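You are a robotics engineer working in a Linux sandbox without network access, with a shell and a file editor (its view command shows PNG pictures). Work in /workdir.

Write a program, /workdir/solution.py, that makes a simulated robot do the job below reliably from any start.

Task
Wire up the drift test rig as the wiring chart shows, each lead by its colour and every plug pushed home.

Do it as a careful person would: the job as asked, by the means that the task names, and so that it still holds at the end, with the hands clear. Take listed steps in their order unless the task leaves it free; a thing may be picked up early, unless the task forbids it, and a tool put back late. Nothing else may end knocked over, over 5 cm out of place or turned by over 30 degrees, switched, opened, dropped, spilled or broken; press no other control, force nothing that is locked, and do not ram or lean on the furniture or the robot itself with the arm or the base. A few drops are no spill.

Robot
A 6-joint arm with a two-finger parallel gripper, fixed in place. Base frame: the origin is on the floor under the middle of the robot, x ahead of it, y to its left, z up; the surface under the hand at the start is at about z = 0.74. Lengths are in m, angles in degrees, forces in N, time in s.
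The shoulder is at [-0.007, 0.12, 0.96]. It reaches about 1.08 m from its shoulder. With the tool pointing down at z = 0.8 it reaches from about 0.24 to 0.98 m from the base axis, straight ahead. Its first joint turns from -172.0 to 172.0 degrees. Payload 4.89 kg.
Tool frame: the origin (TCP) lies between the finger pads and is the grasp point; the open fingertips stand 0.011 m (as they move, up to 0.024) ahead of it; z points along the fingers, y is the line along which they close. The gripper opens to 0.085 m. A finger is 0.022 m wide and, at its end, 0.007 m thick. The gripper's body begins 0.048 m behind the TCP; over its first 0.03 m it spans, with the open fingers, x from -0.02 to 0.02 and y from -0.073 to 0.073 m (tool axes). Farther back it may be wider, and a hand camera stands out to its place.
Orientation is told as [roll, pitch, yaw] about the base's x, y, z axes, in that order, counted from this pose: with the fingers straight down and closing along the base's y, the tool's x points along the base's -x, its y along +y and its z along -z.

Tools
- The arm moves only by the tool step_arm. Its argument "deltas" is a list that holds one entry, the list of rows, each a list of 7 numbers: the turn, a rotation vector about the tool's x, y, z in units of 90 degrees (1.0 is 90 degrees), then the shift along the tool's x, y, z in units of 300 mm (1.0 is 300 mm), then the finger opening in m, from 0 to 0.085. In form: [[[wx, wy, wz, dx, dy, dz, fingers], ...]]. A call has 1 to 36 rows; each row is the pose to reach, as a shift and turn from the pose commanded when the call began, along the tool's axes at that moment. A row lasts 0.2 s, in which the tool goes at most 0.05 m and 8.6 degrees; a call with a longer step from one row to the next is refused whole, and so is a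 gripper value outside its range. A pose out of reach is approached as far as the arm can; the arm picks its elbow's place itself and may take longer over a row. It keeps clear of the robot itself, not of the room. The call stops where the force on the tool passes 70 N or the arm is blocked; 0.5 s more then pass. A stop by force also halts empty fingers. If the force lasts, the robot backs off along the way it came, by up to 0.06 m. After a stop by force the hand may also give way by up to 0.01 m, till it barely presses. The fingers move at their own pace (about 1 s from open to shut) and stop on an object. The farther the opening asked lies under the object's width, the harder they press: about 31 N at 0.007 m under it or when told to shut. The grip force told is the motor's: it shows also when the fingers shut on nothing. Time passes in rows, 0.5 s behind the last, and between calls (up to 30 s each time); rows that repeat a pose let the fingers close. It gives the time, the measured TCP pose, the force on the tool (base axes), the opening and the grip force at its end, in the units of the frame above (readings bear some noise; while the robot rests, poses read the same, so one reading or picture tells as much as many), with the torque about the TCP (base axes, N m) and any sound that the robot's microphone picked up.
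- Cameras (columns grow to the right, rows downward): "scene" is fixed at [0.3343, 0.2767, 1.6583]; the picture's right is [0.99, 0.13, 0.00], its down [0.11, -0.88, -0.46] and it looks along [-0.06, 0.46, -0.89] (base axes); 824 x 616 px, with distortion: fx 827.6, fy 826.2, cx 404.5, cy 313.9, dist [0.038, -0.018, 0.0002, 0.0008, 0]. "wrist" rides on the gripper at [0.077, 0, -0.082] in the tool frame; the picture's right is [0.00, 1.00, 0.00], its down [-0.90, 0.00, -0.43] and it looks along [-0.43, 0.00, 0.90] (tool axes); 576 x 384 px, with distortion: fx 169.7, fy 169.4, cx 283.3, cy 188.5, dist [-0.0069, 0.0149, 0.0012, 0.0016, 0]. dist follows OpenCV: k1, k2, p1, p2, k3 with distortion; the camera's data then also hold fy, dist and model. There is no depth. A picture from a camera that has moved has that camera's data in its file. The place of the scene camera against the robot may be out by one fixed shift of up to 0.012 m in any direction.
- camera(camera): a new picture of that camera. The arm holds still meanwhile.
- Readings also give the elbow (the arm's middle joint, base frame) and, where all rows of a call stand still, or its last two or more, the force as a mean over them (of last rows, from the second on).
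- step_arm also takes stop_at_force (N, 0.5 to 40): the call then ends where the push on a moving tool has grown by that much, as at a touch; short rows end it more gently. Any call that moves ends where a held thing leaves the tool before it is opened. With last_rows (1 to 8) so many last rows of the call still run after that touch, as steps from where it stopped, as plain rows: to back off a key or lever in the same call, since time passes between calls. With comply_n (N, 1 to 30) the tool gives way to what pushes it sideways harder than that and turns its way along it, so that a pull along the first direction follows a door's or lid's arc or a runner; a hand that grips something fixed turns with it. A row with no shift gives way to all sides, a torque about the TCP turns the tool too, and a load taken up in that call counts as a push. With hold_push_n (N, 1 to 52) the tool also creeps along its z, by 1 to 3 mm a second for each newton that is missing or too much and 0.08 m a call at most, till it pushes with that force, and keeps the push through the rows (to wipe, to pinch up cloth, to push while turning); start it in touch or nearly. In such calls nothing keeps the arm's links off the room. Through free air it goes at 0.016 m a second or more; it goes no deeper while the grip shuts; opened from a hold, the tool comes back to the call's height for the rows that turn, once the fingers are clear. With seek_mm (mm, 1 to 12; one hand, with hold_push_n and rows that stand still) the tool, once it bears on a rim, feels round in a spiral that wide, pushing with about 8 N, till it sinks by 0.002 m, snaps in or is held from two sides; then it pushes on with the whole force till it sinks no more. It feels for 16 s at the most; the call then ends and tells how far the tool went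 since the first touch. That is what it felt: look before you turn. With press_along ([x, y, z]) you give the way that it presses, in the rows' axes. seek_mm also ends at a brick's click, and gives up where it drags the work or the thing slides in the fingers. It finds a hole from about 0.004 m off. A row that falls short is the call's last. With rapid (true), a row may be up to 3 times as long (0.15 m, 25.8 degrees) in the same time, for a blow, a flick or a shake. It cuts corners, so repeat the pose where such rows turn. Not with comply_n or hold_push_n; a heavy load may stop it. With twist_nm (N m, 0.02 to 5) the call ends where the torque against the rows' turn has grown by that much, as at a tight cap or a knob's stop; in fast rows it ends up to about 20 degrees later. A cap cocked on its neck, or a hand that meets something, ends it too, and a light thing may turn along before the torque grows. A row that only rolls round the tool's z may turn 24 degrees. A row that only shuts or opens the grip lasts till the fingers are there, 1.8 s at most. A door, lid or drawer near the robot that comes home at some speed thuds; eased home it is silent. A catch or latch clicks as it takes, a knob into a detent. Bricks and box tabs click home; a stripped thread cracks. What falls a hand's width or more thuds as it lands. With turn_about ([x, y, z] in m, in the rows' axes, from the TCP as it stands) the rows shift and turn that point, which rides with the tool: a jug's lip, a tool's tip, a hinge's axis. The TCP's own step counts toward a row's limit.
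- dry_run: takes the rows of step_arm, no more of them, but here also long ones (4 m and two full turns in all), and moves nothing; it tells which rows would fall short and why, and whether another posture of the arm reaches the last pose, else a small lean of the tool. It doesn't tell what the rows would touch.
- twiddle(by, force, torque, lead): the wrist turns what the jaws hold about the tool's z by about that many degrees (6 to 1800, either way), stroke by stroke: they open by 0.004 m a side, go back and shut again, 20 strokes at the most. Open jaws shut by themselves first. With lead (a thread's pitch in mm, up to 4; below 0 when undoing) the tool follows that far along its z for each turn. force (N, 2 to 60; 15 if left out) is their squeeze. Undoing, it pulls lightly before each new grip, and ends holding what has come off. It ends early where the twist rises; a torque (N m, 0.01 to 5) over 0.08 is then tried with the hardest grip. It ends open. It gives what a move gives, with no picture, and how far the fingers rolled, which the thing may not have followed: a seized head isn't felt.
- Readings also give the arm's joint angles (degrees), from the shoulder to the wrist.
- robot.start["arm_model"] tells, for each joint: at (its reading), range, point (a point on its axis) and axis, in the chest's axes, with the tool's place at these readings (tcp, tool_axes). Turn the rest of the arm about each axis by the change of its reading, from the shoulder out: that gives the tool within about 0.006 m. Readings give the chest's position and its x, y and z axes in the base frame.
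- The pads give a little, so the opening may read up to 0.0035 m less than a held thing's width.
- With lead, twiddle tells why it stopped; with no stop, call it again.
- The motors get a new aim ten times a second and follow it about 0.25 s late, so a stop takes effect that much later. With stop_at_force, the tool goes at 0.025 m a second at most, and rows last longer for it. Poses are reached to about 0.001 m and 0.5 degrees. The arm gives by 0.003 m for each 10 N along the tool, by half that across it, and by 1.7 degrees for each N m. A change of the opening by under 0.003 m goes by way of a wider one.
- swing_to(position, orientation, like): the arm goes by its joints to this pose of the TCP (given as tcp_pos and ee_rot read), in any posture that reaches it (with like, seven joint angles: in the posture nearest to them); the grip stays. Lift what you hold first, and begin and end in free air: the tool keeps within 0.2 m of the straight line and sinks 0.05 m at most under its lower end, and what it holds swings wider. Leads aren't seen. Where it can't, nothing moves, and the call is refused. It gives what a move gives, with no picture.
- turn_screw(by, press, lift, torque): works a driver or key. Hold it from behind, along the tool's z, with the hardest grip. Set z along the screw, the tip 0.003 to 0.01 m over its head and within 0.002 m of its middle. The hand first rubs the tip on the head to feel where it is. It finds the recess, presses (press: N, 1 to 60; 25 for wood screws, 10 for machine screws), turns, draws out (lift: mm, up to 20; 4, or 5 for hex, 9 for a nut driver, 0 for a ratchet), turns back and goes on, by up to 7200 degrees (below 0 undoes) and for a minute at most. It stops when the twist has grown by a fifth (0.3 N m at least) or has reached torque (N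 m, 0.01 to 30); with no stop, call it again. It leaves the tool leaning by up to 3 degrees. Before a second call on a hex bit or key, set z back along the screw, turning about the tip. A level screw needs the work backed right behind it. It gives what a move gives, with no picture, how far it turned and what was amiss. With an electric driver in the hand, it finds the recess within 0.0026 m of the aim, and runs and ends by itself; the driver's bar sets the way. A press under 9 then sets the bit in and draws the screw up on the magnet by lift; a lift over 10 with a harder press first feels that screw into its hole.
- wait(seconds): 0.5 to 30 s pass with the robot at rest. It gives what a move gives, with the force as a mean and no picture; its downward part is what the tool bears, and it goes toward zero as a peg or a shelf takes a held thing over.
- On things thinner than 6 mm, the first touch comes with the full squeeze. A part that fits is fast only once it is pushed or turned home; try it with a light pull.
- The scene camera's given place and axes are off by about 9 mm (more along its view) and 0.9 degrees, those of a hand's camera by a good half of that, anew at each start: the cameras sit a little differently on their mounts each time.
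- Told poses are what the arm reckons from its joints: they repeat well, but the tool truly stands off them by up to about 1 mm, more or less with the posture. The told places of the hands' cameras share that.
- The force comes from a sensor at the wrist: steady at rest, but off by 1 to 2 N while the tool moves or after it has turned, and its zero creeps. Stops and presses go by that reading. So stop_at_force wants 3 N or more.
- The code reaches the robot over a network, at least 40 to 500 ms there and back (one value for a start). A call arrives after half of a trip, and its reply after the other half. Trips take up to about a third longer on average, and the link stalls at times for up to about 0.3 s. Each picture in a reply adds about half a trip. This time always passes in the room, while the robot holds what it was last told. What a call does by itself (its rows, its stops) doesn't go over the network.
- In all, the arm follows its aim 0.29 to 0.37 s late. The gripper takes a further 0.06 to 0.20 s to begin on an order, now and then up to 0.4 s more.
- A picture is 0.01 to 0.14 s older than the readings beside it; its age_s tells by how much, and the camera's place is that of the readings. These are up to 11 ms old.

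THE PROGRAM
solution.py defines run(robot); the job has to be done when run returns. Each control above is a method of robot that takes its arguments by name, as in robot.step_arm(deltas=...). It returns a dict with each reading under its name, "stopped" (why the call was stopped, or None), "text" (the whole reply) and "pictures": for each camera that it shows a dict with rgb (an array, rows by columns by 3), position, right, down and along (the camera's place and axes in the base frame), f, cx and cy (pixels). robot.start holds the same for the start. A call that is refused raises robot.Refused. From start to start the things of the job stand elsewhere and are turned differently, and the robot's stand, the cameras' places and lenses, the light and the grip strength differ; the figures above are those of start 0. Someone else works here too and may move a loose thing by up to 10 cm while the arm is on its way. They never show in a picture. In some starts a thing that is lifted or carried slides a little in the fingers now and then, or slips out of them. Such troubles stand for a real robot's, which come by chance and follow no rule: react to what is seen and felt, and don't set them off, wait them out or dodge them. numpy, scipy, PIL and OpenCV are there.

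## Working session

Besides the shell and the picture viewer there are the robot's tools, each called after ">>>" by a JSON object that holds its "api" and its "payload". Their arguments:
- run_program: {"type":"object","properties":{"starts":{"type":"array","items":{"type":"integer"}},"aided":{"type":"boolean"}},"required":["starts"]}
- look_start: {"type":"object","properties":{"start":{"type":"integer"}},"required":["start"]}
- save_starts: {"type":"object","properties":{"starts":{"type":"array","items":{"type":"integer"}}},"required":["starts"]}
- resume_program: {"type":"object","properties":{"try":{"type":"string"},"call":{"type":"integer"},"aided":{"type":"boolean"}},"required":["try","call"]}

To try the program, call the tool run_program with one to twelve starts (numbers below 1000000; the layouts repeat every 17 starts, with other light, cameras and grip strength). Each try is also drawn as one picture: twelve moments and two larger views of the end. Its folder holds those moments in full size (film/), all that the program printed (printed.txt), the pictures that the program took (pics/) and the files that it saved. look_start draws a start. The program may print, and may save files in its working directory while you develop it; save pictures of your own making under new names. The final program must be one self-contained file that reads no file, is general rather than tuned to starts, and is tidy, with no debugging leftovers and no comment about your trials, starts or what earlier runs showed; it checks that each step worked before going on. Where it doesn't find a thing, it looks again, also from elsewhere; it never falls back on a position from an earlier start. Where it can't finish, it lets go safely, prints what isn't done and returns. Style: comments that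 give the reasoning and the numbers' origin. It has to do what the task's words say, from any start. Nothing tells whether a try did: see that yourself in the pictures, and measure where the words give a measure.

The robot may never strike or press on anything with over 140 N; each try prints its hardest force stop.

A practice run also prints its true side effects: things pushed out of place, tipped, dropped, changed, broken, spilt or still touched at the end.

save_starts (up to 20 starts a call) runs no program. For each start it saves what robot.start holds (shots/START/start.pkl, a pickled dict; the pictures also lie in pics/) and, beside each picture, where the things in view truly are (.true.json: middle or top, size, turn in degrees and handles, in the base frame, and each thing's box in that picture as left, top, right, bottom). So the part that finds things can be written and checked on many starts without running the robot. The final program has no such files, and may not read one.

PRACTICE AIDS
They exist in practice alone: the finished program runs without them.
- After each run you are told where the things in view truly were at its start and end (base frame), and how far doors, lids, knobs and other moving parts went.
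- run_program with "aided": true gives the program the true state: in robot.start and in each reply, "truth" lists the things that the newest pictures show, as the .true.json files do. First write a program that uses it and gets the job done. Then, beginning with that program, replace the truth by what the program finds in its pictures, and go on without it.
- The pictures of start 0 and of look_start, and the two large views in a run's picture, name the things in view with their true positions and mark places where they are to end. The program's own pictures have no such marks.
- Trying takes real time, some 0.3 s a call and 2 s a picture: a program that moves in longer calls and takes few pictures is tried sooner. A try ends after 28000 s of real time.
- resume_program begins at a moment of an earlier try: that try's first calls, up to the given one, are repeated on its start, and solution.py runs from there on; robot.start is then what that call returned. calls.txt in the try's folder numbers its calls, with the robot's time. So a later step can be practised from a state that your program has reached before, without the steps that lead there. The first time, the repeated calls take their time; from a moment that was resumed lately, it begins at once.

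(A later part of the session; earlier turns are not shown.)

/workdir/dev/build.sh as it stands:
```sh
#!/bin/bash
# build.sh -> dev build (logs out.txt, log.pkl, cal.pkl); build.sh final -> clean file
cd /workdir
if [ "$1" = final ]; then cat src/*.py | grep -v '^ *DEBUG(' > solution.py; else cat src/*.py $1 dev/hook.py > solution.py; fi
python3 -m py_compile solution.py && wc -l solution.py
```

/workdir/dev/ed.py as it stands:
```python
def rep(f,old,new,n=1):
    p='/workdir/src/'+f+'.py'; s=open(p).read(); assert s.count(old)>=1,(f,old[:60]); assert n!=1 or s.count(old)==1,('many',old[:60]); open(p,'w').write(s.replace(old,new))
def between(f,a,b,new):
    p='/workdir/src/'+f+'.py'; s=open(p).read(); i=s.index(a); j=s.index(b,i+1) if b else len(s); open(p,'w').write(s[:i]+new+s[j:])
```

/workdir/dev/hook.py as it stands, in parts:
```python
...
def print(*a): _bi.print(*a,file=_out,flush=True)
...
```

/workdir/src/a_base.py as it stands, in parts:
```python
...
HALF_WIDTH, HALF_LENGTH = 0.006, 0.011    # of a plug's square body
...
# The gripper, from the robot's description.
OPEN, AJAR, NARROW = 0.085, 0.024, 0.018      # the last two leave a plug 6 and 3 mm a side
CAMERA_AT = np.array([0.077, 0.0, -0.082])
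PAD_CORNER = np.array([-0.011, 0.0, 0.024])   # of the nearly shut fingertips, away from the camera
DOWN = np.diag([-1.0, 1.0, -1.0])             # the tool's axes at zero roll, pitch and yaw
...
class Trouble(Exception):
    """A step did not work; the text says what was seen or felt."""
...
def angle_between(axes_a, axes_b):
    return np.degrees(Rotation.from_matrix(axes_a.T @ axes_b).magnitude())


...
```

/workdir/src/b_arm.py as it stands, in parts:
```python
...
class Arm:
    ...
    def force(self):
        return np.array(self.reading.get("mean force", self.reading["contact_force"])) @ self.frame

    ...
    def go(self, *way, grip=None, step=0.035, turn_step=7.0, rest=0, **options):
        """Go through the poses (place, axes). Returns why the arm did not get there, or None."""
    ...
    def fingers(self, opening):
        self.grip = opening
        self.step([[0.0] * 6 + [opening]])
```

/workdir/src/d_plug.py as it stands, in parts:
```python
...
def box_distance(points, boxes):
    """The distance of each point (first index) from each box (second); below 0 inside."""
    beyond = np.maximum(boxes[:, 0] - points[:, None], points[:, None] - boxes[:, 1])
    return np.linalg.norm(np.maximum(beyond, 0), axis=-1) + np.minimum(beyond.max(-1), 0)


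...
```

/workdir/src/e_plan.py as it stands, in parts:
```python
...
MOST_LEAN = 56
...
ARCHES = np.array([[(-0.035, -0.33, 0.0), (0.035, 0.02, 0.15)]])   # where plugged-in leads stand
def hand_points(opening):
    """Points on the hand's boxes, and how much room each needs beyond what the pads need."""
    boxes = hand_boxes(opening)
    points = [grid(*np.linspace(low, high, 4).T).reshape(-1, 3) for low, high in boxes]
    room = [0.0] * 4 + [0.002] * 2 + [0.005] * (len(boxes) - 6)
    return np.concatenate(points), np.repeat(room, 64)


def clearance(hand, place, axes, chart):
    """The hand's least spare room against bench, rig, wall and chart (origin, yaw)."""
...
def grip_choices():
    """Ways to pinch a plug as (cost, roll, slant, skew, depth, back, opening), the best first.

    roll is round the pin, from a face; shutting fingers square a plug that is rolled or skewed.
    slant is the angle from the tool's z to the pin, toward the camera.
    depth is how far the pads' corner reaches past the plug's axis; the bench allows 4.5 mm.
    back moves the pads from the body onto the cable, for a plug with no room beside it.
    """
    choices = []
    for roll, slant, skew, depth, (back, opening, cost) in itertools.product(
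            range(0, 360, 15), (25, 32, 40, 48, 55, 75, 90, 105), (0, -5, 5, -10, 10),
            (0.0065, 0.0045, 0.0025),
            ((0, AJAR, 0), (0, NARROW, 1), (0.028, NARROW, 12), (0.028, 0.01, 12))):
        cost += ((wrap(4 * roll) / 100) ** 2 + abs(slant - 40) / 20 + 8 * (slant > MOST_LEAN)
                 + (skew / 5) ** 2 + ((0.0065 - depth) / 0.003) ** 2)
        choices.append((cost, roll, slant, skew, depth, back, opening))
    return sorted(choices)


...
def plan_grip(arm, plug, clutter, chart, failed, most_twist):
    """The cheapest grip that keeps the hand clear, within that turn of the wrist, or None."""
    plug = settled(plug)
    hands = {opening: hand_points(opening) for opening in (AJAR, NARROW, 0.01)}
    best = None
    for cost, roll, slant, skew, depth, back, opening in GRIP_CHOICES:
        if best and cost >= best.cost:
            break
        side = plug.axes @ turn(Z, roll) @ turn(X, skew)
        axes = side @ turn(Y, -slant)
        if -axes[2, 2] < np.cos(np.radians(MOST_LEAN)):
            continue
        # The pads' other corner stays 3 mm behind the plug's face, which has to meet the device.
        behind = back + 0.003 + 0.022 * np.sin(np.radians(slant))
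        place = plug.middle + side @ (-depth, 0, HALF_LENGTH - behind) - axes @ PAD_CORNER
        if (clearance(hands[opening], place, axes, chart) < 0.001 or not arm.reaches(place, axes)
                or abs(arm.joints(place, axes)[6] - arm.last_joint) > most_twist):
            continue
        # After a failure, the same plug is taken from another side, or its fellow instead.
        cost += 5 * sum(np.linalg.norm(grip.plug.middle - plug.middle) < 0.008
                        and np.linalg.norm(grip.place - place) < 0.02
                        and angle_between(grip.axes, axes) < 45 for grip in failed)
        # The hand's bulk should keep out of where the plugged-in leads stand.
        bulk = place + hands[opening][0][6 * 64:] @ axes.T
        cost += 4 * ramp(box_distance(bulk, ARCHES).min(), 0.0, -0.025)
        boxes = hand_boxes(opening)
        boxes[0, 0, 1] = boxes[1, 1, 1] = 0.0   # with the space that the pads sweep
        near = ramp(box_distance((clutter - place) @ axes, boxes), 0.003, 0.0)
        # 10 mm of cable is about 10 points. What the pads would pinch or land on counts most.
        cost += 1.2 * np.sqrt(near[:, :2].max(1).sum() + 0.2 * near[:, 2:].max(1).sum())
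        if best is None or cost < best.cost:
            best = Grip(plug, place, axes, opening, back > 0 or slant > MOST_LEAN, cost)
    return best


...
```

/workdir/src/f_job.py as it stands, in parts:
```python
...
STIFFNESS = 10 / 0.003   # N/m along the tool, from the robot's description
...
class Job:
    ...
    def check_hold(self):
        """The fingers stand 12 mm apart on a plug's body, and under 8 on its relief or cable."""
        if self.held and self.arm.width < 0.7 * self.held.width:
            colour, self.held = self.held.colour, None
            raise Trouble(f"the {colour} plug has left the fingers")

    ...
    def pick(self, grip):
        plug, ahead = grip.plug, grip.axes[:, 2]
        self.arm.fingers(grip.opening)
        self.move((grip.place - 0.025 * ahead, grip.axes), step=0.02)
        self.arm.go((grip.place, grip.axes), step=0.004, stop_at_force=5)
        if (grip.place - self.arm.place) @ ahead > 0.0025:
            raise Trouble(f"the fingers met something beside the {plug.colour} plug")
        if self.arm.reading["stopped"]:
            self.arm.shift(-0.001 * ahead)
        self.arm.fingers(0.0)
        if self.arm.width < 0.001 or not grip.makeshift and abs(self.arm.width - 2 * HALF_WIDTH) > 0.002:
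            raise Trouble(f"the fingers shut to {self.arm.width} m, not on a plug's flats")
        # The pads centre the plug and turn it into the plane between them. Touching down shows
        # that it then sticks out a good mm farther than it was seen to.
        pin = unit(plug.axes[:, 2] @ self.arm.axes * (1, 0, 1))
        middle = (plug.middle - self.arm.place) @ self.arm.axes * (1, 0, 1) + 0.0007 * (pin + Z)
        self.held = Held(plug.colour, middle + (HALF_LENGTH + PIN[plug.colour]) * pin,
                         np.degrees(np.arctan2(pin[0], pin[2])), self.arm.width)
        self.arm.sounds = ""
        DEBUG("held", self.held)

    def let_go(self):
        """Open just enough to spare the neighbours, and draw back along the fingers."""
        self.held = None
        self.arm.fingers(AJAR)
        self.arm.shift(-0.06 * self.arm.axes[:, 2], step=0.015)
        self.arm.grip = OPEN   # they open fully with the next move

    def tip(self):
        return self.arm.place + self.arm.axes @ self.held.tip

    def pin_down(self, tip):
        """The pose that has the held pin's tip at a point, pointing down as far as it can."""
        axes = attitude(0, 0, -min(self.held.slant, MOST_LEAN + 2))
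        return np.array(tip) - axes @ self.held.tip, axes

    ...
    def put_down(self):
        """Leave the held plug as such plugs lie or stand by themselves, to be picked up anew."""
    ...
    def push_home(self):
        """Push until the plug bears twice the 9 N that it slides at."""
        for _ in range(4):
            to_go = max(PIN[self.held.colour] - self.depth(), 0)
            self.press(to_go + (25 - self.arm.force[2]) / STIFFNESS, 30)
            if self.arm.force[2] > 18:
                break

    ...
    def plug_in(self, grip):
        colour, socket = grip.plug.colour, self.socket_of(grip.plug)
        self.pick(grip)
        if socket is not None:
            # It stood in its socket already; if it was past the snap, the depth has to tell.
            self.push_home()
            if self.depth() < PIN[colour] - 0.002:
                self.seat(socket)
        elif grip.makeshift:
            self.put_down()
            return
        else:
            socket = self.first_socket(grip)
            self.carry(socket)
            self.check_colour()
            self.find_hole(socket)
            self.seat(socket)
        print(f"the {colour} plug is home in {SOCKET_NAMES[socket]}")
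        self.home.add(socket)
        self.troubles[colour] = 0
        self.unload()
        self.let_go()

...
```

```bash
cd /workdir && python3 - <<'E'
import re,glob
rows=[]
for f in sorted(glob.glob('runs/01[1-6]_*/out.txt')):
    T=open(f).read().split('\n'); last=None
    for i,l in enumerate(T):
        if l.startswith('  > grips [cost') and 'look_closely' in T[i-2]: last=float(re.search(r'cost ([\d.]+)',l).group(1))
        elif last is not None and ('> held' in l or 'trying again' in l):
            rows.append((last,'ok' if 'held' in l else 'FAIL',f[5:17])); last=None
print(len(rows)); print(' '.join(f'{c}:{o}' for c,o,f in sorted(rows) if c>7 or o!='ok'))
print([(c,f) for c,o,f in rows if c>9 and f[:3] in('015','011','016')])
E
grep -h -B1 "is home in" runs/015*/out.txt | grep press | sed -E 's/.* ([0-9.]+) *\] *$/\1/' | sort -n | tr '\n' ' '
```

```text
364
3.3:FAIL 3.4:FAIL 3.6:FAIL 6.1:FAIL 7.1:ok 7.2:ok 7.3:ok 7.3:ok 7.5:ok 7.6:ok 7.6:ok 7.8:ok 8.1:ok 8.1:ok 8.2:ok 8.2:ok 8.3:ok 8.5:ok 8.6:ok 8.6:ok 8.8:ok 9.0:ok 9.1:ok 9.2:ok 9.4:ok 9.5:ok 9.6:ok 9.7:ok 9.7:ok 9.8:ok 10.1:ok 10.1:ok 10.6:ok 10.7:ok 10.7:ok 10.9:ok 10.9:ok 10.9:ok 11.0:ok 11.1:ok 11.6:ok 11.9:ok 13.0:ok 13.2:ok 14.2:ok 15.9:ok 17.5:ok 20.2:ok 21.2:ok 21.6:ok 21.9:FAIL 22.6:ok 22.9:ok 23.1:FAIL 23.9:ok 26.0:FAIL 27.6:FAIL 28.3:FAIL 28.5:ok 29.8:FAIL 32.5:FAIL 37.0:FAIL 37.8:FAIL 41.0:FAIL 42.1:FAIL 42.4:ok 44.2:FAIL 50.6:FAIL
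[(23.1, '011_start17/'), (22.9, '011_start17/'), (21.2, '011_start17/'), (9.2, '015_start103'), (10.7, '015_start103'), (9.7, '015_start107'), (11.0, '015_start110'), (11.6, '015_start111'), (9.5, '016_start100')]
18. 18.3 18.5 18.5 18.6 18.7 18.8 18.8 18.9 19. 19. 19. 19. 19. 19. 19. 19.1 19.1 19.2 19.2 19.2 19.2 19.3 19.3 19.3 19.3 19.4 19.4 19.4 19.4 19.5 19.5 19.6 19.6 19.6 19.7 19.7 19.8 19.8 19.8 19.9 20.1 20.2 20.2 20.3 20.3 20.3 20.3 20.3 20.4 20.4 20.4 20.4 20.5 20.5 20.6 20.6 20.6 20.6 20.6 20.7 20.7 20.7 20.7 20.7 20.7 20.8 20.8 20.8 20.9 20.9 20.9 20.9 20.9 20.9 20.9 21. 21. 21.1 21.1 21.1 21.1 21.1 21.2 21.5 21.5 21.5 21.7 21.8 22. 22.3 22.6 22.7 22.8 23.2 23.6 
```

```bash
cd /workdir && cat > /tmp/e3.py <<'E'
exec(open('/workdir/dev/ed.py').read())
rep('a_base','''OPEN, AJAR, NARROW = 0.085, 0.024, 0.018      # the last two leave a plug 6 and 3 mm a side
''','''OPEN, AJAR, NARROW = 0.085, 0.024, 0.018      # the last two leave a plug 6 and 3 mm a side
SLIT = 0.01                                   # leaves a cable 3 mm a side
''')
rep('e_plan','((0, AJAR, 0), (0, NARROW, 1), (0.028, NARROW, 12), (0.028, 0.01, 12))','((0, AJAR, 0), (0, NARROW, 1), (0.028, NARROW, 17), (0.028, SLIT, 18))')
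rep('e_plan','(AJAR, NARROW, 0.01)','(AJAR, NARROW, SLIT)')
rep('e_plan','''        # After a failure, the same plug is taken from another side, or its fellow instead.
        cost += 5 * sum(np.linalg.norm(grip.plug.middle - plug.middle) < 0.008
                        and np.linalg.norm(grip.place - place) < 0.02
                        and angle_between(grip.axes, axes) < 45 for grip in failed)
''','''        # What didn't help isn't readily repeated: the plug is taken otherwise, or its fellow is.
        makeshift = back > 0 or slant > MOST_LEAN
        for grip in failed:
            same = np.linalg.norm(grip.place - place) < 0.02 and angle_between(grip.axes, axes) < 45
            cost += 5 * (grip.plug.colour == plug.colour and (same or makeshift and grip.makeshift))
''')
rep('e_plan','opening, back > 0 or slant > MOST_LEAN, cost)','opening, makeshift, cost)')
rep('f_job','''        if self.arm.width < 0.001 or not grip.makeshift and abs(self.arm.width - 2 * HALF_WIDTH) > 0.002:
            raise Trouble(f"the fingers shut to {self.arm.width} m, not on a plug's flats")
''','''        # A plug's flats read 12 mm, its edges 17 and a squeezed cable 2.
        if not (0.001 if grip.makeshift else 0.01) < self.arm.width < 0.014:
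            raise Trouble(f"the fingers shut to {self.arm.width} m at the {plug.colour} plug")
''')
rep('f_job','''        """The fingers stand 12 mm apart on a plug's body, and under 8 on its relief or cable."""''','''        """From a plug's body, the fingers close by a third or more onto its relief or cable."""''')
between('f_job','    def let_go(self):','    def tip(self):','''    def let_go(self):
        """Open just enough to spare the neighbours, and draw back until no lead can be hooked."""
        self.held = None
        self.arm.fingers(AJAR)
        axes = self.arm.axes
        for back in (0.06, 0.08, 0.1, 0.12):
            place = self.arm.place - back * axes[:, 2]
            if (box_distance(place + [PAD_CORNER[2] * axes[:, 2]], ARCHES).min() > 0
                    or clearance(self.open_hand, place, axes, self.chart) < 0.012 and back > 0.06):
                break
        self.arm.go((place, axes), step=0.015)
        self.arm.grip = OPEN   # they open fully with the next move

''')
rep('f_job','''        """Push until the plug bears twice the 9 N that it slides at."""''','''        """Push until the plug bears 25 N: it slides at 9, or up to twice that if held askew."""''')
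rep('f_job','''(25 - self.arm.force[2]) / STIFFNESS, 30)
            if self.arm.force[2] > 18:''','''(33 - self.arm.force[2]) / STIFFNESS, 36)
            if self.arm.force[2] > 25:''')
rep('f_job','''        self.pick(grip)
        if socket is not None:''','''        self.pick(grip)
        if grip.makeshift:
            raise Trouble(f"the {colour} plug lies badly and has to be laid down anew")
        if socket is not None:''')
rep('f_job','''        elif grip.makeshift:
            self.put_down()
            return
''','')
E
python3 /tmp/e3.py; sed -n '/def let_go/,/def tip/p' src/f_job.py
```

```text
    def let_go(self):
        """Open just enough to spare the neighbours, and draw back until no lead can be hooked."""
        self.held = None
        self.arm.fingers(AJAR)
        axes = self.arm.axes
        for back in (0.06, 0.08, 0.1, 0.12):
            place = self.arm.place - back * axes[:, 2]
            if (box_distance(place + [PAD_CORNER[2] * axes[:, 2]], ARCHES).min() > 0
                    or clearance(self.open_hand, place, axes, self.chart) < 0.012 and back > 0.06):
                break
        self.arm.go((place, axes), step=0.015)
        self.arm.grip = OPEN   # they open fully with the next move

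    def tip(self):
```

```bash
cd /workdir && cat > /tmp/e4.py <<'E'
exec(open('/workdir/dev/ed.py').read())
rep('f_job','''            if (box_distance(place + [PAD_CORNER[2] * axes[:, 2]], ARCHES).min() > 0
                    or clearance(self.open_hand, place, axes, self.chart) < 0.012 and back > 0.06):
''','''            fingertips = place + PAD_CORNER[2] * axes[:, 2]
            if (box_distance(fingertips[None], ARCHES).min() > 0
                    or clearance(hand_points(AJAR), place, axes, self.chart) < 0.02):
''')
E
python3 /tmp/e4.py; dev/build.sh dev/faults.py
```

```text
1394 solution.py
```

>>> {"api": "run_program", "payload": {"starts": [112,113,114,115,116,117,119,121,123,128], "aided": true}}

```text
start 112: the program ran to its end; ended at 1065 s after 593 calls; force stops 0; side effects: none; picture: runs/021_start112/film.png
truly, at the start (base frame, m): red lead middle [0.311, 0.583, 0.743]; red plug middle [0.334, 0.654, 0.746], turned -36.0 degrees; red plug middle [0.372, 0.627, 0.746], turned -36.0 degrees; yellow lead middle [0.403, 0.43, 0.743]; yellow plug middle [0.416, 0.503, 0.746], turned -27.0 degrees; yellow plug middle [0.457, 0.482, 0.746], turned -27.0 degrees; blue lead middle [0.213, 0.698, 0.743]; blue plug middle [0.241, 0.767, 0.746], turned -40.0 degrees; blue plug middle [0.276, 0.738, 0.746], turned -39.0 degrees; black lead middle [0.373, 0.544, 0.743]; black plug middle [0.408, 0.608, 0.746], turned -47.0 degrees; black plug middle [0.439, 0.575, 0.746], turned -47.0 degrees; blue mailer left front ear middle [0.576, 0.301, 0.741], turned to -0.0 degrees (shut 90.0, open 0.0); blue mailer front wall middle [0.651, 0.224, 0.741], turned to 0.0 degrees (shut 90.0, open 0.0); blue mailer left outer wall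 middle [0.625, 0.373, 0.741], turned to -0.0 degrees (shut 90.0, open 0.0); blue mailer left wall top middle [0.598, 0.401, 0.741], turned to -0.0 degrees (shut 90.0, open 0.0)
truly, at the end (base frame, m): red lead middle [0.375, 0.769, 0.864]; red plug middle [0.403, 0.735, 0.796], turned 135.0 degrees; red plug middle [0.341, 0.797, 0.796], turned 135.0 degrees; yellow lead middle [0.395, 0.739, 0.864]; yellow plug middle [0.367, 0.771, 0.796], turned -46.0 degrees; yellow plug middle [0.429, 0.71, 0.796], turned -45.0 degrees; blue lead middle [0.488, 0.655, 0.864]; blue plug middle [0.518, 0.62, 0.796], turned 136.0 degrees; blue plug middle [0.454, 0.684, 0.796], turned 135.0 degrees; black lead middle [0.524, 0.623, 0.861]; black plug middle [0.559, 0.578, 0.798], turned 134.0 degrees; black plug middle [0.48, 0.659, 0.798], turned 135.0 degrees; blue mailer left inner wall middle [0.571, 0.428, 0.741], turned to -0.0 degrees (shut 90.0, open 0.0); blue mailer left wall top middle [0.598, 0.401, 0.741], turned to -0.0 degrees (shut 90.0, open 0.0); blue mailer left outer wall middle [0.625, 0.373, 0.741], turned to -0.0 degrees (shut 90.0, open 0.0); blue mailer left front ear middle [0.576, 0.301, 0.741], turned to -0.0 degrees (shut 90.0, open 0.0)
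truly, parts that move: blue mailer left front ear turns from 90 (shut) to 0 (open) degrees: -0 at the start, -0 to -0 on the way, -0 at the end; blue mailer front wall turns from 90 (shut) to 0 (open) degrees: 0 at the start, 0 to 0 on the way, 0 at the end; blue mailer left outer wall turns from 90 (shut) to 0 (open) degrees: -0 at the start, -0 to -0 on the way, -0 at the end; blue mailer left wall top turns from 90 (shut) to 0 (open) degrees: -0 at the start, -0 to -0 on the way, -0 at the end; blue mailer left inner wall turns from 90 (shut) to 0 (open) degrees: -0 at the start, -0 to -0 on the way, -0 at the end; blue mailer left back ear turns from 90 (shut) to 0 (open) degrees: 0 at the start, 0 to 0 on the way, 0 at the end; door lever turns from 0 (shut) to 40 (open) degrees: -0 at the start, -0 to -0 on the way, -0 at the end

start 113: the program ran to its end; ended at 636 s after 352 calls; force stops 0; side effects: none; picture: runs/021_start113/film.png
truly, at the start (base frame, m): red lead middle [0.415, 0.553, 0.743]; red plug middle [0.445, 0.621, 0.746], turned -42.0 degrees; red plug middle [0.479, 0.591, 0.746], turned -42.0 degrees; yellow lead middle [0.48, 0.425, 0.743]; yellow plug middle [0.536, 0.475, 0.746], turned -66.0 degrees; yellow plug middle [0.554, 0.433, 0.746], turned -66.0 degrees; blue lead middle [0.288, 0.64, 0.743]; blue plug middle [0.341, 0.693, 0.746], turned -62.0 degrees; blue plug middle [0.362, 0.652, 0.746], turned -62.0 degrees; black lead middle [0.509, 0.488, 0.743]; black plug middle [0.538, 0.545, 0.746], turned -31.0 degrees; black plug middle [0.578, 0.521, 0.746], turned -31.0 degrees
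truly, at the end (base frame, m): red lead middle [0.481, 0.733, 0.864]; red plug middle [0.509, 0.7, 0.796], turned 135.0 degrees; red plug middle [0.447, 0.761, 0.796], turned 136.0 degrees; yellow lead middle [0.507, 0.709, 0.864]; yellow plug middle [0.534, 0.675, 0.796], turned 135.0 degrees; yellow plug middle [0.473, 0.736, 0.796], turned 135.0 degrees; blue lead middle [0.596, 0.622, 0.863]; blue plug middle [0.624, 0.585, 0.796], turned 135.0 degrees; blue plug middle [0.56, 0.649, 0.796], turned 134.0 degrees; black lead middle [0.635, 0.581, 0.859]; black plug middle [0.666, 0.543, 0.798], turned 137.0 degrees; black plug middle [0.585, 0.624, 0.798], turned 134.0 degrees; blue mailer left inner wall middle [0.677, 0.392, 0.741], turned to -0.0 degrees (shut 90.0, open 0.0); blue mailer left wall top middle [0.704, 0.366, 0.741], turned to -0.0 degrees (shut 90.0, open 0.0); blue mailer left outer wall middle [0.731, 0.338, 0.741], turned to -0.0 degrees (shut 90.0, open 0.0); wiring chart middle [0.679, 0.826, 0.873], turned -48.0 degrees
truly, parts that move: blue mailer left inner wall turns from 90 (shut) to 0 (open) degrees: -0 at the start, -0 to -0 on the way, -0 at the end; blue mailer left wall top turns from 90 (shut) to 0 (open) degrees: -0 at the start, -0 to -0 on the way, -0 at the end; blue mailer left outer wall turns from 90 (shut) to 0 (open) degrees: -0 at the start, -0 to -0 on the way, -0 at the end; blue mailer left front ear turns from 90 (shut) to 0 (open) degrees: -0 at the start, -0 to -0 on the way, -0 at the end; blue mailer left back ear turns from 90 (shut) to 0 (open) degrees: 0 at the start, 0 to 0 on the way, 0 at the end

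start 114: the program ran to its end; ended at 724 s after 395 calls; force stops 0; side effects: rig red a on the floor; rig red b on the floor; picture: runs/021_start114/film.png
truly, at the start (base frame, m): red lead middle [0.466, 0.596, 0.743]; red plug middle [0.487, 0.668, 0.746], turned -35.0 degrees; red plug middle [0.525, 0.641, 0.746], turned -35.0 degrees; yellow lead middle [0.55, 0.433, 0.743]; yellow plug middle [0.584, 0.499, 0.746], turned -45.0 degrees; yellow plug middle [0.616, 0.467, 0.746], turned -45.0 degrees; blue lead middle [0.341, 0.72, 0.743]; blue plug middle [0.393, 0.774, 0.746], turned -62.0 degrees; blue plug middle [0.414, 0.733, 0.746], turned -62.0 degrees; black lead middle [0.526, 0.533, 0.743]; black plug middle [0.548, 0.602, 0.746], turned -36.0 degrees; black plug middle [0.585, 0.575, 0.746], turned -36.0 degrees; blue mailer front wall middle [0.793, 0.225, 0.741], turned to 0.0 degrees (shut 90.0, open 0.0); blue mailer left front ear middle [0.717, 0.301, 0.741], turned to -0.0 degrees (shut 90.0, open 0.0); blue mailer right front ear middle [0.87, 0.149, 0.741], turned to -0.0 degrees (shut 90.0, open 0.0); blue mailer middle [0.854, 0.286, 0.741], turned -45.0 degrees
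truly, at the end (base frame, m): red lead middle [0.392, 0.433, 0.007]; yellow lead middle [0.544, 0.745, 0.864]; yellow plug middle [0.57, 0.71, 0.796], turned 135.0 degrees; yellow plug middle [0.508, 0.772, 0.796], turned 135.0 degrees; blue lead middle [0.632, 0.657, 0.863]; blue plug middle [0.66, 0.62, 0.796], turned 135.0 degrees; blue plug middle [0.595, 0.685, 0.796], turned 135.0 degrees; black lead middle [0.667, 0.624, 0.861]; black plug middle [0.702, 0.579, 0.798], turned 135.0 degrees; black plug middle [0.621, 0.659, 0.798], turned 135.0 degrees; blue mailer left inner wall middle [0.712, 0.428, 0.741], turned to -0.0 degrees (shut 90.0, open 0.0); blue mailer left wall top middle [0.739, 0.401, 0.741], turned to -0.0 degrees (shut 90.0, open 0.0); blue mailer left outer wall middle [0.766, 0.374, 0.741], turned to -0.0 degrees (shut 90.0, open 0.0); wiring chart middle [0.717, 0.854, 0.873], turned -45.0 degrees; blue mailer left front ear middle [0.717, 0.301, 0.741], turned to -0.0 degrees (shut 90.0, open 0.0); blue mailer left back ear middle [0.838, 0.422, 0.741], turned to 0.0 degrees (shut 90.0, open 0.0)
truly, parts that move: blue mailer front wall turns from 90 (shut) to 0 (open) degrees: 0 at the start, 0 to 0 on the way, 0 at the end; blue mailer left front ear turns from 90 (shut) to 0 (open) degrees: -0 at the start, -0 to -0 on the way, -0 at the end; blue mailer right front ear turns from 90 (shut) to 0 (open) degrees: -0 at the start, -0 to -0 on the way, -0 at the end; blue mailer left inner wall turns from 90 (shut) to 0 (open) degrees: -0 at the start, -0 to -0 on the way, -0 at the end; blue mailer left wall top turns from 90 (shut) to 0 (open) degrees: -0 at the start, -0 to -0 on the way, -0 at the end; blue mailer left outer wall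 turns from 90 (shut) to 0 (open) degrees: -0 at the start, -0 to -0 on the way, -0 at the end; door lever turns from 0 (shut) to 40 (open) degrees: -0 at the start, -0 to -0 on the way, -0 at the end; blue mailer left back ear turns from 90 (shut) to 0 (open) degrees: 0 at the start, 0 to 0 on the way, 0 at the end

start 115: the program ran to its end; ended at 480 s after 273 calls; force stops 0; side effects: none; picture: runs/021_start115/film.png
truly, at the start (base frame, m): red lead middle [0.41, 0.511, 0.743]; red plug middle [0.455, 0.57, 0.746], turned -54.0 degrees; red plug middle [0.48, 0.532, 0.746], turned -55.0 degrees; yellow lead middle [0.57, 0.4, 0.743]; yellow plug middle [0.604, 0.467, 0.746], turned -45.0 degrees; yellow plug middle [0.636, 0.434, 0.746], turned -45.0 degrees; blue lead middle [0.395, 0.576, 0.743]; blue plug middle [0.389, 0.65, 0.746], turned -14.0 degrees; blue plug middle [0.434, 0.64, 0.746], turned -13.0 degrees; black lead middle [0.528, 0.441, 0.743]; black plug middle [0.533, 0.513, 0.746], turned -22.0 degrees; black plug middle [0.575, 0.496, 0.746], turned -22.0 degrees; door lever middle [0.047, 0.644, 1.021], turned to -0.0 degrees (shut 0.0, open 40.0); door middle [-0.157, 0.44, 0.999], turned to 0.0 degrees (shut 0.0, open 100.0)
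truly, at the end (base frame, m): red lead middle [0.517, 0.699, 0.864]; red plug middle [0.545, 0.665, 0.796], turned 135.0 degrees; red plug middle [0.483, 0.726, 0.796], turned 134.0 degrees; yellow lead middle [0.542, 0.672, 0.865]; yellow plug middle [0.57, 0.639, 0.796], turned 136.0 degrees; yellow plug middle [0.508, 0.701, 0.796], turned 135.0 degrees; blue lead middle [0.632, 0.586, 0.863]; blue plug middle [0.66, 0.55, 0.796], turned 135.0 degrees; blue plug middle [0.595, 0.614, 0.796], turned 136.0 degrees; black lead middle [0.665, 0.551, 0.862]; black plug middle [0.701, 0.508, 0.798], turned 135.0 degrees; black plug middle [0.621, 0.588, 0.798], turned 135.0 degrees; blue mailer left inner wall middle [0.712, 0.357, 0.741], turned to -0.0 degrees (shut 90.0, open 0.0); blue mailer left wall top middle [0.739, 0.33, 0.741], turned to -0.0 degrees (shut 90.0, open 0.0); blue mailer left outer wall middle [0.767, 0.303, 0.741], turned to -0.0 degrees (shut 90.0, open 0.0); wiring chart middle [0.704, 0.805, 0.873], turned -41.0 degrees
truly, parts that move: door lever turns from 0 (shut) to 40 (open) degrees: -0 at the start, -0 to -0 on the way, -0 at the end; door turns from 0 (shut) to 100 (open) degrees: 0 at the start, 0 to 0 on the way, 0 at the end; blue mailer left inner wall turns from 90 (shut) to 0 (open) degrees: -0 at the start, -0 to -0 on the way, -0 at the end; blue mailer left wall top turns from 90 (shut) to 0 (open) degrees: -0 at the start, -0 to -0 on the way, -0 at the end; blue mailer left outer wall turns from 90 (shut) to 0 (open) degrees: -0 at the start, -0 to -0 on the way, -0 at the end; blue mailer left front ear turns from 90 (shut) to 0 (open) degrees: -0 at the start, -0 to -0 on the way, -0 at the end; blue mailer left lid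 wing turns from 90 (shut) to 0 (open) degrees: 0 at the start, 0 to 0 on the way, 0 at the end; blue mailer left back ear turns from 90 (shut) to 0 (open) degrees: 0 at the start, 0 to 0 on the way, 0 at the end

start 116: the program ran to its end; ended at 806 s after 425 calls; force stops 0; side effects: none; picture: runs/021_start116/film.png
truly, at the start (base frame, m): red lead middle [0.425, 0.567, 0.743]; red plug middle [0.464, 0.63, 0.746], turned -50.0 degrees; red plug middle [0.494, 0.595, 0.746], turned -50.0 degrees; yellow lead middle [0.543, 0.476, 0.743]; yellow plug middle [0.595, 0.53, 0.746], turned -62.0 degrees; yellow plug middle [0.616, 0.489, 0.746], turned -62.0 degrees; blue lead middle [0.346, 0.605, 0.743]; blue plug middle [0.385, 0.668, 0.746], turned -50.0 degrees; blue plug middle [0.415, 0.633, 0.746], turned -50.0 degrees; black lead middle [0.491, 0.515, 0.743]; black plug middle [0.527, 0.579, 0.746], turned -48.0 degrees; black plug middle [0.558, 0.544, 0.746], turned -48.0 degrees
truly, at the end (base frame, m): red lead middle [0.516, 0.769, 0.864]; red plug middle [0.544, 0.735, 0.796], turned 135.0 degrees; red plug middle [0.483, 0.797, 0.796], turned 134.0 degrees; yellow lead middle [0.543, 0.744, 0.864]; yellow plug middle [0.57, 0.71, 0.796], turned 136.0 degrees; yellow plug middle [0.508, 0.771, 0.796], turned 135.0 degrees; blue lead middle [0.632, 0.657, 0.863]; blue plug middle [0.66, 0.62, 0.796], turned 134.0 degrees; blue plug middle [0.595, 0.684, 0.796], turned 135.0 degrees; black lead middle [0.664, 0.62, 0.862]; black plug middle [0.701, 0.578, 0.798], turned 134.0 degrees; black plug middle [0.621, 0.659, 0.798], turned 136.0 degrees; blue mailer left inner wall middle [0.712, 0.428, 0.741],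 turned to -0.0 degrees (shut 90.0, open 0.0); blue mailer left wall top middle [0.739, 0.401, 0.741], turned to -0.0 degrees (shut 90.0, open 0.0); blue mailer left outer wall middle [0.767, 0.373, 0.741], turned to -0.0 degrees (shut 90.0, open 0.0); blue mailer left front ear middle [0.718, 0.301, 0.741], turned to -0.0 degrees (shut 90.0, open 0.0)
truly, parts that move: blue mailer left inner wall turns from 90 (shut) to 0 (open) degrees: -0 at the start, -0 to -0 on the way, -0 at the end; blue mailer left wall top turns from 90 (shut) to 0 (open) degrees: -0 at the start, -0 to -0 on the way, -0 at the end; blue mailer left outer wall turns from 90 (shut) to 0 (open) degrees: -0 at the start, -0 to -0 on the way, -0 at the end; door lever turns from 0 (shut) to 40 (open) degrees: -0 at the start, -0 to -0 on the way, -0 at the end; blue mailer left front ear turns from 90 (shut) to 0 (open) degrees: -0 at the start, -0 to -0 on the way, -0 at the end; blue mailer left back ear turns from 90 (shut) to 0 (open) degrees: 0 at the start, 0 to 0 on the way, 0 at the end; blue mailer left lid wing turns from 90 (shut) to 0 (open) degrees: 0 at the start, 0 to 0 on the way, 0 at the end; blue mailer back wall turns from 90 (shut) to 0 (open) degrees: -0 at the start, -0 to -0 on the way, -0 at the end

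start 117: the program ran to its end; ended at 778 s after 467 calls; force stops 0; side effects: none; picture: runs/021_start117/film.png
truly, at the start (base frame, m): red lead middle [0.367, 0.706, 0.743]; red plug middle [0.419, 0.76, 0.746], turned -62.0 degrees; red plug middle [0.441, 0.719, 0.746], turned -62.0 degrees; yellow lead middle [0.521, 0.53, 0.743]; yellow plug middle [0.534, 0.604, 0.746], turned -27.0 degrees; yellow plug middle [0.574, 0.583, 0.746], turned -27.0 degrees; blue lead middle [0.259, 0.732, 0.743]; blue plug middle [0.312, 0.785, 0.746], turned -63.0 degrees; blue plug middle [0.333, 0.744, 0.746], turned -63.0 degrees; black lead middle [0.456, 0.613, 0.743]; black plug middle [0.481, 0.681, 0.746], turned -39.0 degrees; black plug middle [0.517, 0.652, 0.746], turned -39.0 degrees; door lever middle [-0.024, 0.785, 1.021], turned to -0.0 degrees (shut 0.0, open 40.0); door middle [-0.228, 0.581, 0.999], turned to 0.0 degrees (shut 0.0, open 100.0)
truly, at the end (base frame, m): red lead middle [0.458, 0.843, 0.832]; red plug middle [0.474, 0.806, 0.796], turned 135.0 degrees; red plug middle [0.412, 0.868, 0.796], turned -46.0 degrees; yellow lead middle [0.472, 0.816, 0.864]; yellow plug middle [0.499, 0.781, 0.796], turned 135.0 degrees; yellow plug middle [0.438, 0.843, 0.796], turned 138.0 degrees; blue lead middle [0.561, 0.727, 0.863]; blue plug middle [0.589, 0.691, 0.796], turned 135.0 degrees; blue plug middle [0.525, 0.755, 0.796], turned 134.0 degrees; black lead middle [0.593, 0.692, 0.862]; black plug middle [0.63, 0.649, 0.798], turned 134.0 degrees; black plug middle [0.55, 0.73, 0.798], turned 135.0 degrees; blue mailer left inner wall middle [0.641, 0.498, 0.741], turned to -0.0 degrees (shut 90.0, open 0.0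); blue mailer left wall top middle [0.668, 0.472, 0.741], turned to -0.0 degrees (shut 90.0, open 0.0); wiring chart middle [0.619, 0.936, 0.873], turned -46.0 degrees; blue mailer left outer wall middle [0.696, 0.444, 0.741], turned to -0.0 degrees (shut 90.0, open 0.0)
truly, parts that move: door lever turns from 0 (shut) to 40 (open) degrees: -0 at the start, -0 to -0 on the way, -0 at the end; door turns from 0 (shut) to 100 (open) degrees: 0 at the start, 0 to 0 on the way, 0 at the end; blue mailer left inner wall turns from 90 (shut) to 0 (open) degrees: -0 at the start, -0 to -0 on the way, -0 at the end; blue mailer left wall top turns from 90 (shut) to 0 (open) degrees: -0 at the start, -0 to -0 on the way, -0 at the end; blue mailer left outer wall turns from 90 (shut) to 0 (open) degrees: -0 at the start, -0 to -0 on the way, -0 at the end; blue mailer left lid wing turns from 90 (shut) to 0 (open) degrees: 0 at the start, 0 to 0 on the way, 0 at the end; blue mailer left front ear turns from 90 (shut) to 0 (open) degrees: -0 at the start, -0 to -0 on the way, -0 at the end; blue mailer left back ear turns from 90 (shut) to 0 (open) degrees: 0 at the start, 0 to 0 on the way, 0 at the end

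start 119: the program ran to its end; ended at 641 s after 372 calls; force stops 0; side effects: none; picture: runs/021_start119/film.png
truly, at the start (base frame, m): red lead middle [0.238, 0.657, 0.744]; red plug middle [0.282, 0.717, 0.747], turned -56.0 degrees; red plug middle [0.314, 0.672, 0.746], turned -61.0 degrees; yellow lead middle [0.391, 0.519, 0.743]; yellow plug middle [0.433, 0.581, 0.746], turned -52.0 degrees; yellow plug middle [0.461, 0.545, 0.746], turned -52.0 degrees; blue lead middle [0.217, 0.703, 0.745]; blue plug middle [0.227, 0.779, 0.746], turned -24.0 degrees; blue plug middle [0.267, 0.756, 0.746], turned -24.0 degrees; black lead middle [0.288, 0.577, 0.743]; black plug middle [0.333, 0.634, 0.746], turned -57.0 degrees; black plug middle [0.358, 0.596, 0.746], turned -57.0 degrees; door middle [-0.334, 0.546, 0.999], turned to 0.0 degrees (shut 0.0, open 100.0); door lever middle [-0.13, 0.75, 1.021], turned to -0.0 degrees (shut 0.0, open 40.0)
truly, at the end (base frame, m): red lead middle [0.341, 0.806, 0.864]; red plug middle [0.368, 0.771, 0.796], turned 135.0 degrees; red plug middle [0.306, 0.833, 0.796], turned 135.0 degrees; yellow lead middle [0.361, 0.775, 0.865]; yellow plug middle [0.332, 0.807, 0.796], turned -46.0 degrees; yellow plug middle [0.393, 0.746, 0.796], turned -45.0 degrees; blue lead middle [0.454, 0.692, 0.863]; blue plug middle [0.483, 0.656, 0.796], turned 135.0 degrees; blue plug middle [0.419, 0.72, 0.796], turned 134.0 degrees; black lead middle [0.489, 0.657, 0.854]; black plug middle [0.444, 0.694, 0.798], turned 136.0 degrees; black plug middle [0.524, 0.614, 0.798], turned 136.0 degrees; blue mailer left inner wall middle [0.535, 0.463, 0.741], turned to -0.0 degrees (shut 90.0, open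 0.0); blue mailer left wall top middle [0.562, 0.436, 0.741], turned to -0.0 degrees (shut 90.0, open 0.0); blue mailer left outer wall middle [0.59, 0.409, 0.741], turned to -0.0 degrees (shut 90.0, open 0.0); wiring chart middle [0.534, 0.906, 0.873], turned -43.0 degrees
truly, parts that move: door turns from 0 (shut) to 100 (open) degrees: 0 at the start, 0 to 0 on the way, 0 at the end; door lever turns from 0 (shut) to 40 (open) degrees: -0 at the start, -0 to -0 on the way, -0 at the end; blue mailer left inner wall turns from 90 (shut) to 0 (open) degrees: -0 at the start, -0 to -0 on the way, -0 at the end; blue mailer left wall top turns from 90 (shut) to 0 (open) degrees: -0 at the start, -0 to -0 on the way, -0 at the end; blue mailer left outer wall turns from 90 (shut) to 0 (open) degrees: -0 at the start, -0 to -0 on the way, -0 at the end; blue mailer left front ear turns from 90 (shut) to 0 (open) degrees: -0 at the start, -0 to -0 on the way, -0 at the end; blue mailer left back ear turns from 90 (shut) to 0 (open) degrees: 0 at the start, 0 to 0 on the way, 0 at the end; blue mailer left lid wing turns from 90 (shut) to 0 (open) degrees: 0 at the start, 0 to 0 on the way, 0 at the end

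start 121: the program ran to its end; ended at 471 s after 279 calls; force stops 0; side effects: none; picture: runs/021_start121/film.png
truly, at the start (base frame, m): red lead middle [0.318, 0.569, 0.743]; red plug middle [0.353, 0.634, 0.746], turned -46.0 degrees; red plug middle [0.385, 0.601, 0.746], turned -46.0 degrees; yellow lead middle [0.421, 0.396, 0.743]; yellow plug middle [0.444, 0.467, 0.746], turned -36.0 degrees; yellow plug middle [0.481, 0.44, 0.746], turned -36.0 degrees; blue lead middle [0.261, 0.606, 0.743]; blue plug middle [0.269, 0.68, 0.746], turned -24.0 degrees; blue plug middle [0.311, 0.662, 0.746], turned -24.0 degrees; black lead middle [0.386, 0.517, 0.743]; black plug middle [0.42, 0.581, 0.746], turned -46.0 degrees; black plug middle [0.452, 0.548, 0.746], turned -46.0 degrees; blue mailer left inner wall middle [0.606, 0.392, 0.741], turned to -0.0 degrees (shut 90.0, open 0.0); blue mailer left front ear middle [0.611, 0.266, 0.741], turned to -0.0 degrees (shut 90.0, open 0.0); blue mailer left wall top middle [0.633, 0.365, 0.741], turned to -0.0 degrees (shut 90.0, open 0.0); blue mailer left outer wall middle [0.66, 0.338, 0.741], turned to -0.0 degrees (shut 90.0, open 0.0)
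truly, at the end (base frame, m): red lead middle [0.412, 0.735, 0.864]; red plug middle [0.438, 0.7, 0.796], turned 135.0 degrees; red plug middle [0.377, 0.762, 0.796], turned 135.0 degrees; yellow lead middle [0.436, 0.708, 0.865]; yellow plug middle [0.464, 0.675, 0.796], turned 135.0 degrees; yellow plug middle [0.402, 0.736, 0.796], turned 135.0 degrees; blue lead middle [0.526, 0.622, 0.864]; blue plug middle [0.554, 0.585, 0.796], turned 134.0 degrees; blue plug middle [0.489, 0.649, 0.796], turned 135.0 degrees; black lead middle [0.558, 0.587, 0.862]; black plug middle [0.595, 0.543, 0.798], turned 135.0 degrees; black plug middle [0.515, 0.624, 0.798], turned 136.0 degrees; blue mailer left inner wall middle [0.606, 0.392, 0.741], turned to -0.0 degrees (shut 90.0, open 0.0); blue mailer left wall top middle [0.633, 0.365, 0.741], turned to -0.0 degrees (shut 90.0, open 0.0); blue mailer left outer wall middle [0.66, 0.338, 0.741], turned to -0.0 degrees (shut 90.0, open 0.0); wiring chart middle [0.587, 0.847, 0.873], turned -49.0 degrees
truly, parts that move: blue mailer left inner wall turns from 90 (shut) to 0 (open) degrees: -0 at the start, -0 to -0 on the way, -0 at the end; blue mailer left front ear turns from 90 (shut) to 0 (open) degrees: -0 at the start, -0 to -0 on the way, -0 at the end; blue mailer left wall top turns from 90 (shut) to 0 (open) degrees: -0 at the start, -0 to -0 on the way, -0 at the end; blue mailer left outer wall turns from 90 (shut) to 0 (open) degrees: -0 at the start, -0 to -0 on the way, -0 at the end; blue mailer left back ear turns from 90 (shut) to 0 (open) degrees: 0 at the start, 0 to 0 on the way, 0 at the end; blue mailer left lid wing turns from 90 (shut) to 0 (open) degrees: 0 at the start, 0 to 0 on the way,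 0 at the end; blue mailer lid turns from 90 (shut) to 0 (open) degrees: -0 at the start, -0 to -0 on the way, -0 at the end; blue mailer back wall turns from 90 (shut) to 0 (open) degrees: -0 at the start, -0 to -0 on the way, -0 at the end

start 123: the program ran to its end; ended at 1053 s after 463 calls; force stops 0; side effects: none; picture: runs/021_start123/film.png
truly, at the start (base frame, m): red lead middle [0.443, 0.567, 0.743]; red plug middle [0.5, 0.614, 0.746], turned -68.0 degrees; red plug middle [0.518, 0.572, 0.746], turned -68.0 degrees; yellow lead middle [0.599, 0.451, 0.743]; yellow plug middle [0.648, 0.508, 0.746], turned -59.0 degrees; yellow plug middle [0.672, 0.468, 0.746], turned -59.0 degrees; blue lead middle [0.37, 0.691, 0.743]; blue plug middle [0.429, 0.736, 0.746], turned -71.0 degrees; blue plug middle [0.444, 0.692, 0.746], turned -71.0 degrees; black lead middle [0.518, 0.479, 0.743]; black plug middle [0.551, 0.544, 0.746], turned -45.0 degrees; black plug middle [0.584, 0.511, 0.746], turned -45.0 degrees; blue mailer left front ear middle [0.753, 0.266, 0.741], turned to -0.0 degrees (shut 90.0, open 0.0); blue mailer front wall middle [0.828, 0.189, 0.741], turned to 0.0 degrees (shut 90.0, open 0.0); blue mailer left outer wall middle [0.802, 0.338, 0.741], turned to -0.0 degrees (shut 90.0, open 0.0); blue mailer left wall top middle [0.774, 0.366, 0.741], turned to -0.0 degrees (shut 90.0, open 0.0)
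truly, at the end (base frame, m): red lead middle [0.552, 0.734, 0.864]; red plug middle [0.58, 0.7, 0.796], turned 135.0 degrees; red plug middle [0.518, 0.762, 0.796], turned 135.0 degrees; yellow lead middle [0.579, 0.71, 0.864]; yellow plug middle [0.605, 0.675, 0.796], turned 135.0 degrees; yellow plug middle [0.544, 0.736, 0.796], turned 134.0 degrees; blue lead middle [0.66, 0.614, 0.863]; blue plug middle [0.695, 0.585, 0.796], turned 135.0 degrees; blue plug middle [0.631, 0.649, 0.796], turned 136.0 degrees; black lead middle [0.691, 0.581, 0.86]; black plug middle [0.657, 0.624, 0.798], turned -133.0 degrees; black plug middle [0.737, 0.543, 0.798], turned -134.0 degrees; blue mailer left inner wall middle [0.748, 0.392, 0.741], turned to -0.0 degrees (shut 90.0, open 0.0); blue mailer left wall top middle [0.774, 0.366, 0.741], turned to -0.0 degrees (shut 90.0, open 0.0); blue mailer left outer wall middle [0.802, 0.338, 0.741], turned to -0.0 degrees (shut 90.0, open 0.0); blue mailer left front ear middle [0.753, 0.266, 0.741], turned to -0.0 degrees (shut 90.0, open 0.0)
truly, parts that move: blue mailer left front ear turns from 90 (shut) to 0 (open) degrees: -0 at the start, -0 to -0 on the way, -0 at the end; blue mailer front wall turns from 90 (shut) to 0 (open) degrees: 0 at the start, 0 to 0 on the way, 0 at the end; blue mailer left outer wall turns from 90 (shut) to 0 (open) degrees: -0 at the start, -0 to -0 on the way, -0 at the end; blue mailer left wall top turns from 90 (shut) to 0 (open) degrees: -0 at the start, -0 to -0 on the way, -0 at the end; blue mailer left inner wall turns from 90 (shut) to 0 (open) degrees: -0 at the start, -0 to -0 on the way, -0 at the end; door lever turns from 0 (shut) to 40 (open) degrees: -0 at the start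, -0 to -0 on the way, -0 at the end; blue mailer left back ear turns from 90 (shut) to 0 (open) degrees: 0 at the start, 0 to 0 on the way, 0 at the end; blue mailer left lid wing turns from 90 (shut) to 0 (open) degrees: 0 at the start, 0 to 0 on the way, 0 at the end

start 128: the program ran to its end; ended at 1077 s after 598 calls; force stops 0; side effects: none; picture: runs/021_start128/film.png
truly, at the start (base frame, m): red lead middle [0.32, 0.611, 0.743]; red plug middle [0.358, 0.675, 0.746], turned -48.0 degrees; red plug middle [0.389, 0.641, 0.746], turned -48.0 degrees; yellow lead middle [0.373, 0.429, 0.742]; yellow plug middle [0.405, 0.497, 0.746], turned -43.0 degrees; yellow plug middle [0.438, 0.466, 0.746], turned -43.0 degrees; blue lead middle [0.207, 0.674, 0.743]; blue plug middle [0.258, 0.729, 0.746], turned -60.0 degrees; blue plug middle [0.28, 0.689, 0.746], turned -60.0 degrees; black lead middle [0.406, 0.531, 0.743]; black plug middle [0.44, 0.588, 0.746], turned -38.0 degrees; black plug middle [0.476, 0.56, 0.746], turned -38.0 degrees; blue mailer left front ear middle [0.576, 0.301, 0.741], turned to -0.0 degrees (shut 90.0, open 0.0); blue mailer left inner wall middle [0.571, 0.428, 0.741], turned to -0.0 degrees (shut 90.0, open 0.0); blue mailer left wall top middle [0.598, 0.401, 0.741], turned to -0.0 degrees (shut 90.0, open 0.0); blue mailer left outer wall middle [0.625, 0.373, 0.741], turned to -0.0 degrees (shut 90.0, open 0.0)
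truly, at the end (base frame, m): red lead middle [0.376, 0.77, 0.864]; red plug middle [0.403, 0.736, 0.796], turned 135.0 degrees; red plug middle [0.342, 0.797, 0.796], turned 135.0 degrees; yellow lead middle [0.4, 0.743, 0.865]; yellow plug middle [0.428, 0.71, 0.796], turned 135.0 degrees; yellow plug middle [0.367, 0.771, 0.796], turned 135.0 degrees; blue lead middle [0.505, 0.675, 0.846]; blue plug middle [0.518, 0.62, 0.796], turned 132.0 degrees; blue plug middle [0.454, 0.685, 0.796], turned 135.0 degrees; black lead middle [0.542, 0.634, 0.842]; black plug middle [0.56, 0.578, 0.798], turned 136.0 degrees; black plug middle [0.479, 0.659, 0.798], turned 135.0 degrees; blue mailer left inner wall middle [0.571, 0.428, 0.741], turned to -0.0 degrees (shut 90.0, open 0.0); blue mailer left wall top middle [0.598, 0.401, 0.741], turned to -0.0 degrees (shut 90.0, open 0.0); blue mailer left outer wall middle [0.625, 0.373, 0.741], turned to -0.0 degrees (shut 90.0, open 0.0); wiring chart middle [0.557, 0.878, 0.873], turned -43.0 degrees
truly, parts that move: blue mailer left front ear turns from 90 (shut) to 0 (open) degrees: -0 at the start, -0 to -0 on the way, -0 at the end; blue mailer left inner wall turns from 90 (shut) to 0 (open) degrees: -0 at the start, -0 to -0 on the way, -0 at the end; blue mailer left wall top turns from 90 (shut) to 0 (open) degrees: -0 at the start, -0 to -0 on the way, -0 at the end; blue mailer left outer wall turns from 90 (shut) to 0 (open) degrees: -0 at the start, -0 to -0 on the way, -0 at the end; blue mailer left back ear turns from 90 (shut) to 0 (open) degrees: 0 at the start, 0 to 0 on the way, 0 at the end; blue mailer left lid wing turns from 90 (shut) to 0 (open) degrees: 0 at the start, 0 to 0 on the way, 0 at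 the end; blue mailer back wall turns from 90 (shut) to 0 (open) degrees: -0 at the start, -0 to -0 on the way, -0 at the end; blue mailer lid turns from 90 (shut) to 0 (open) degrees: -0 at the start, -0 to -0 on the way, -0 at the end
```

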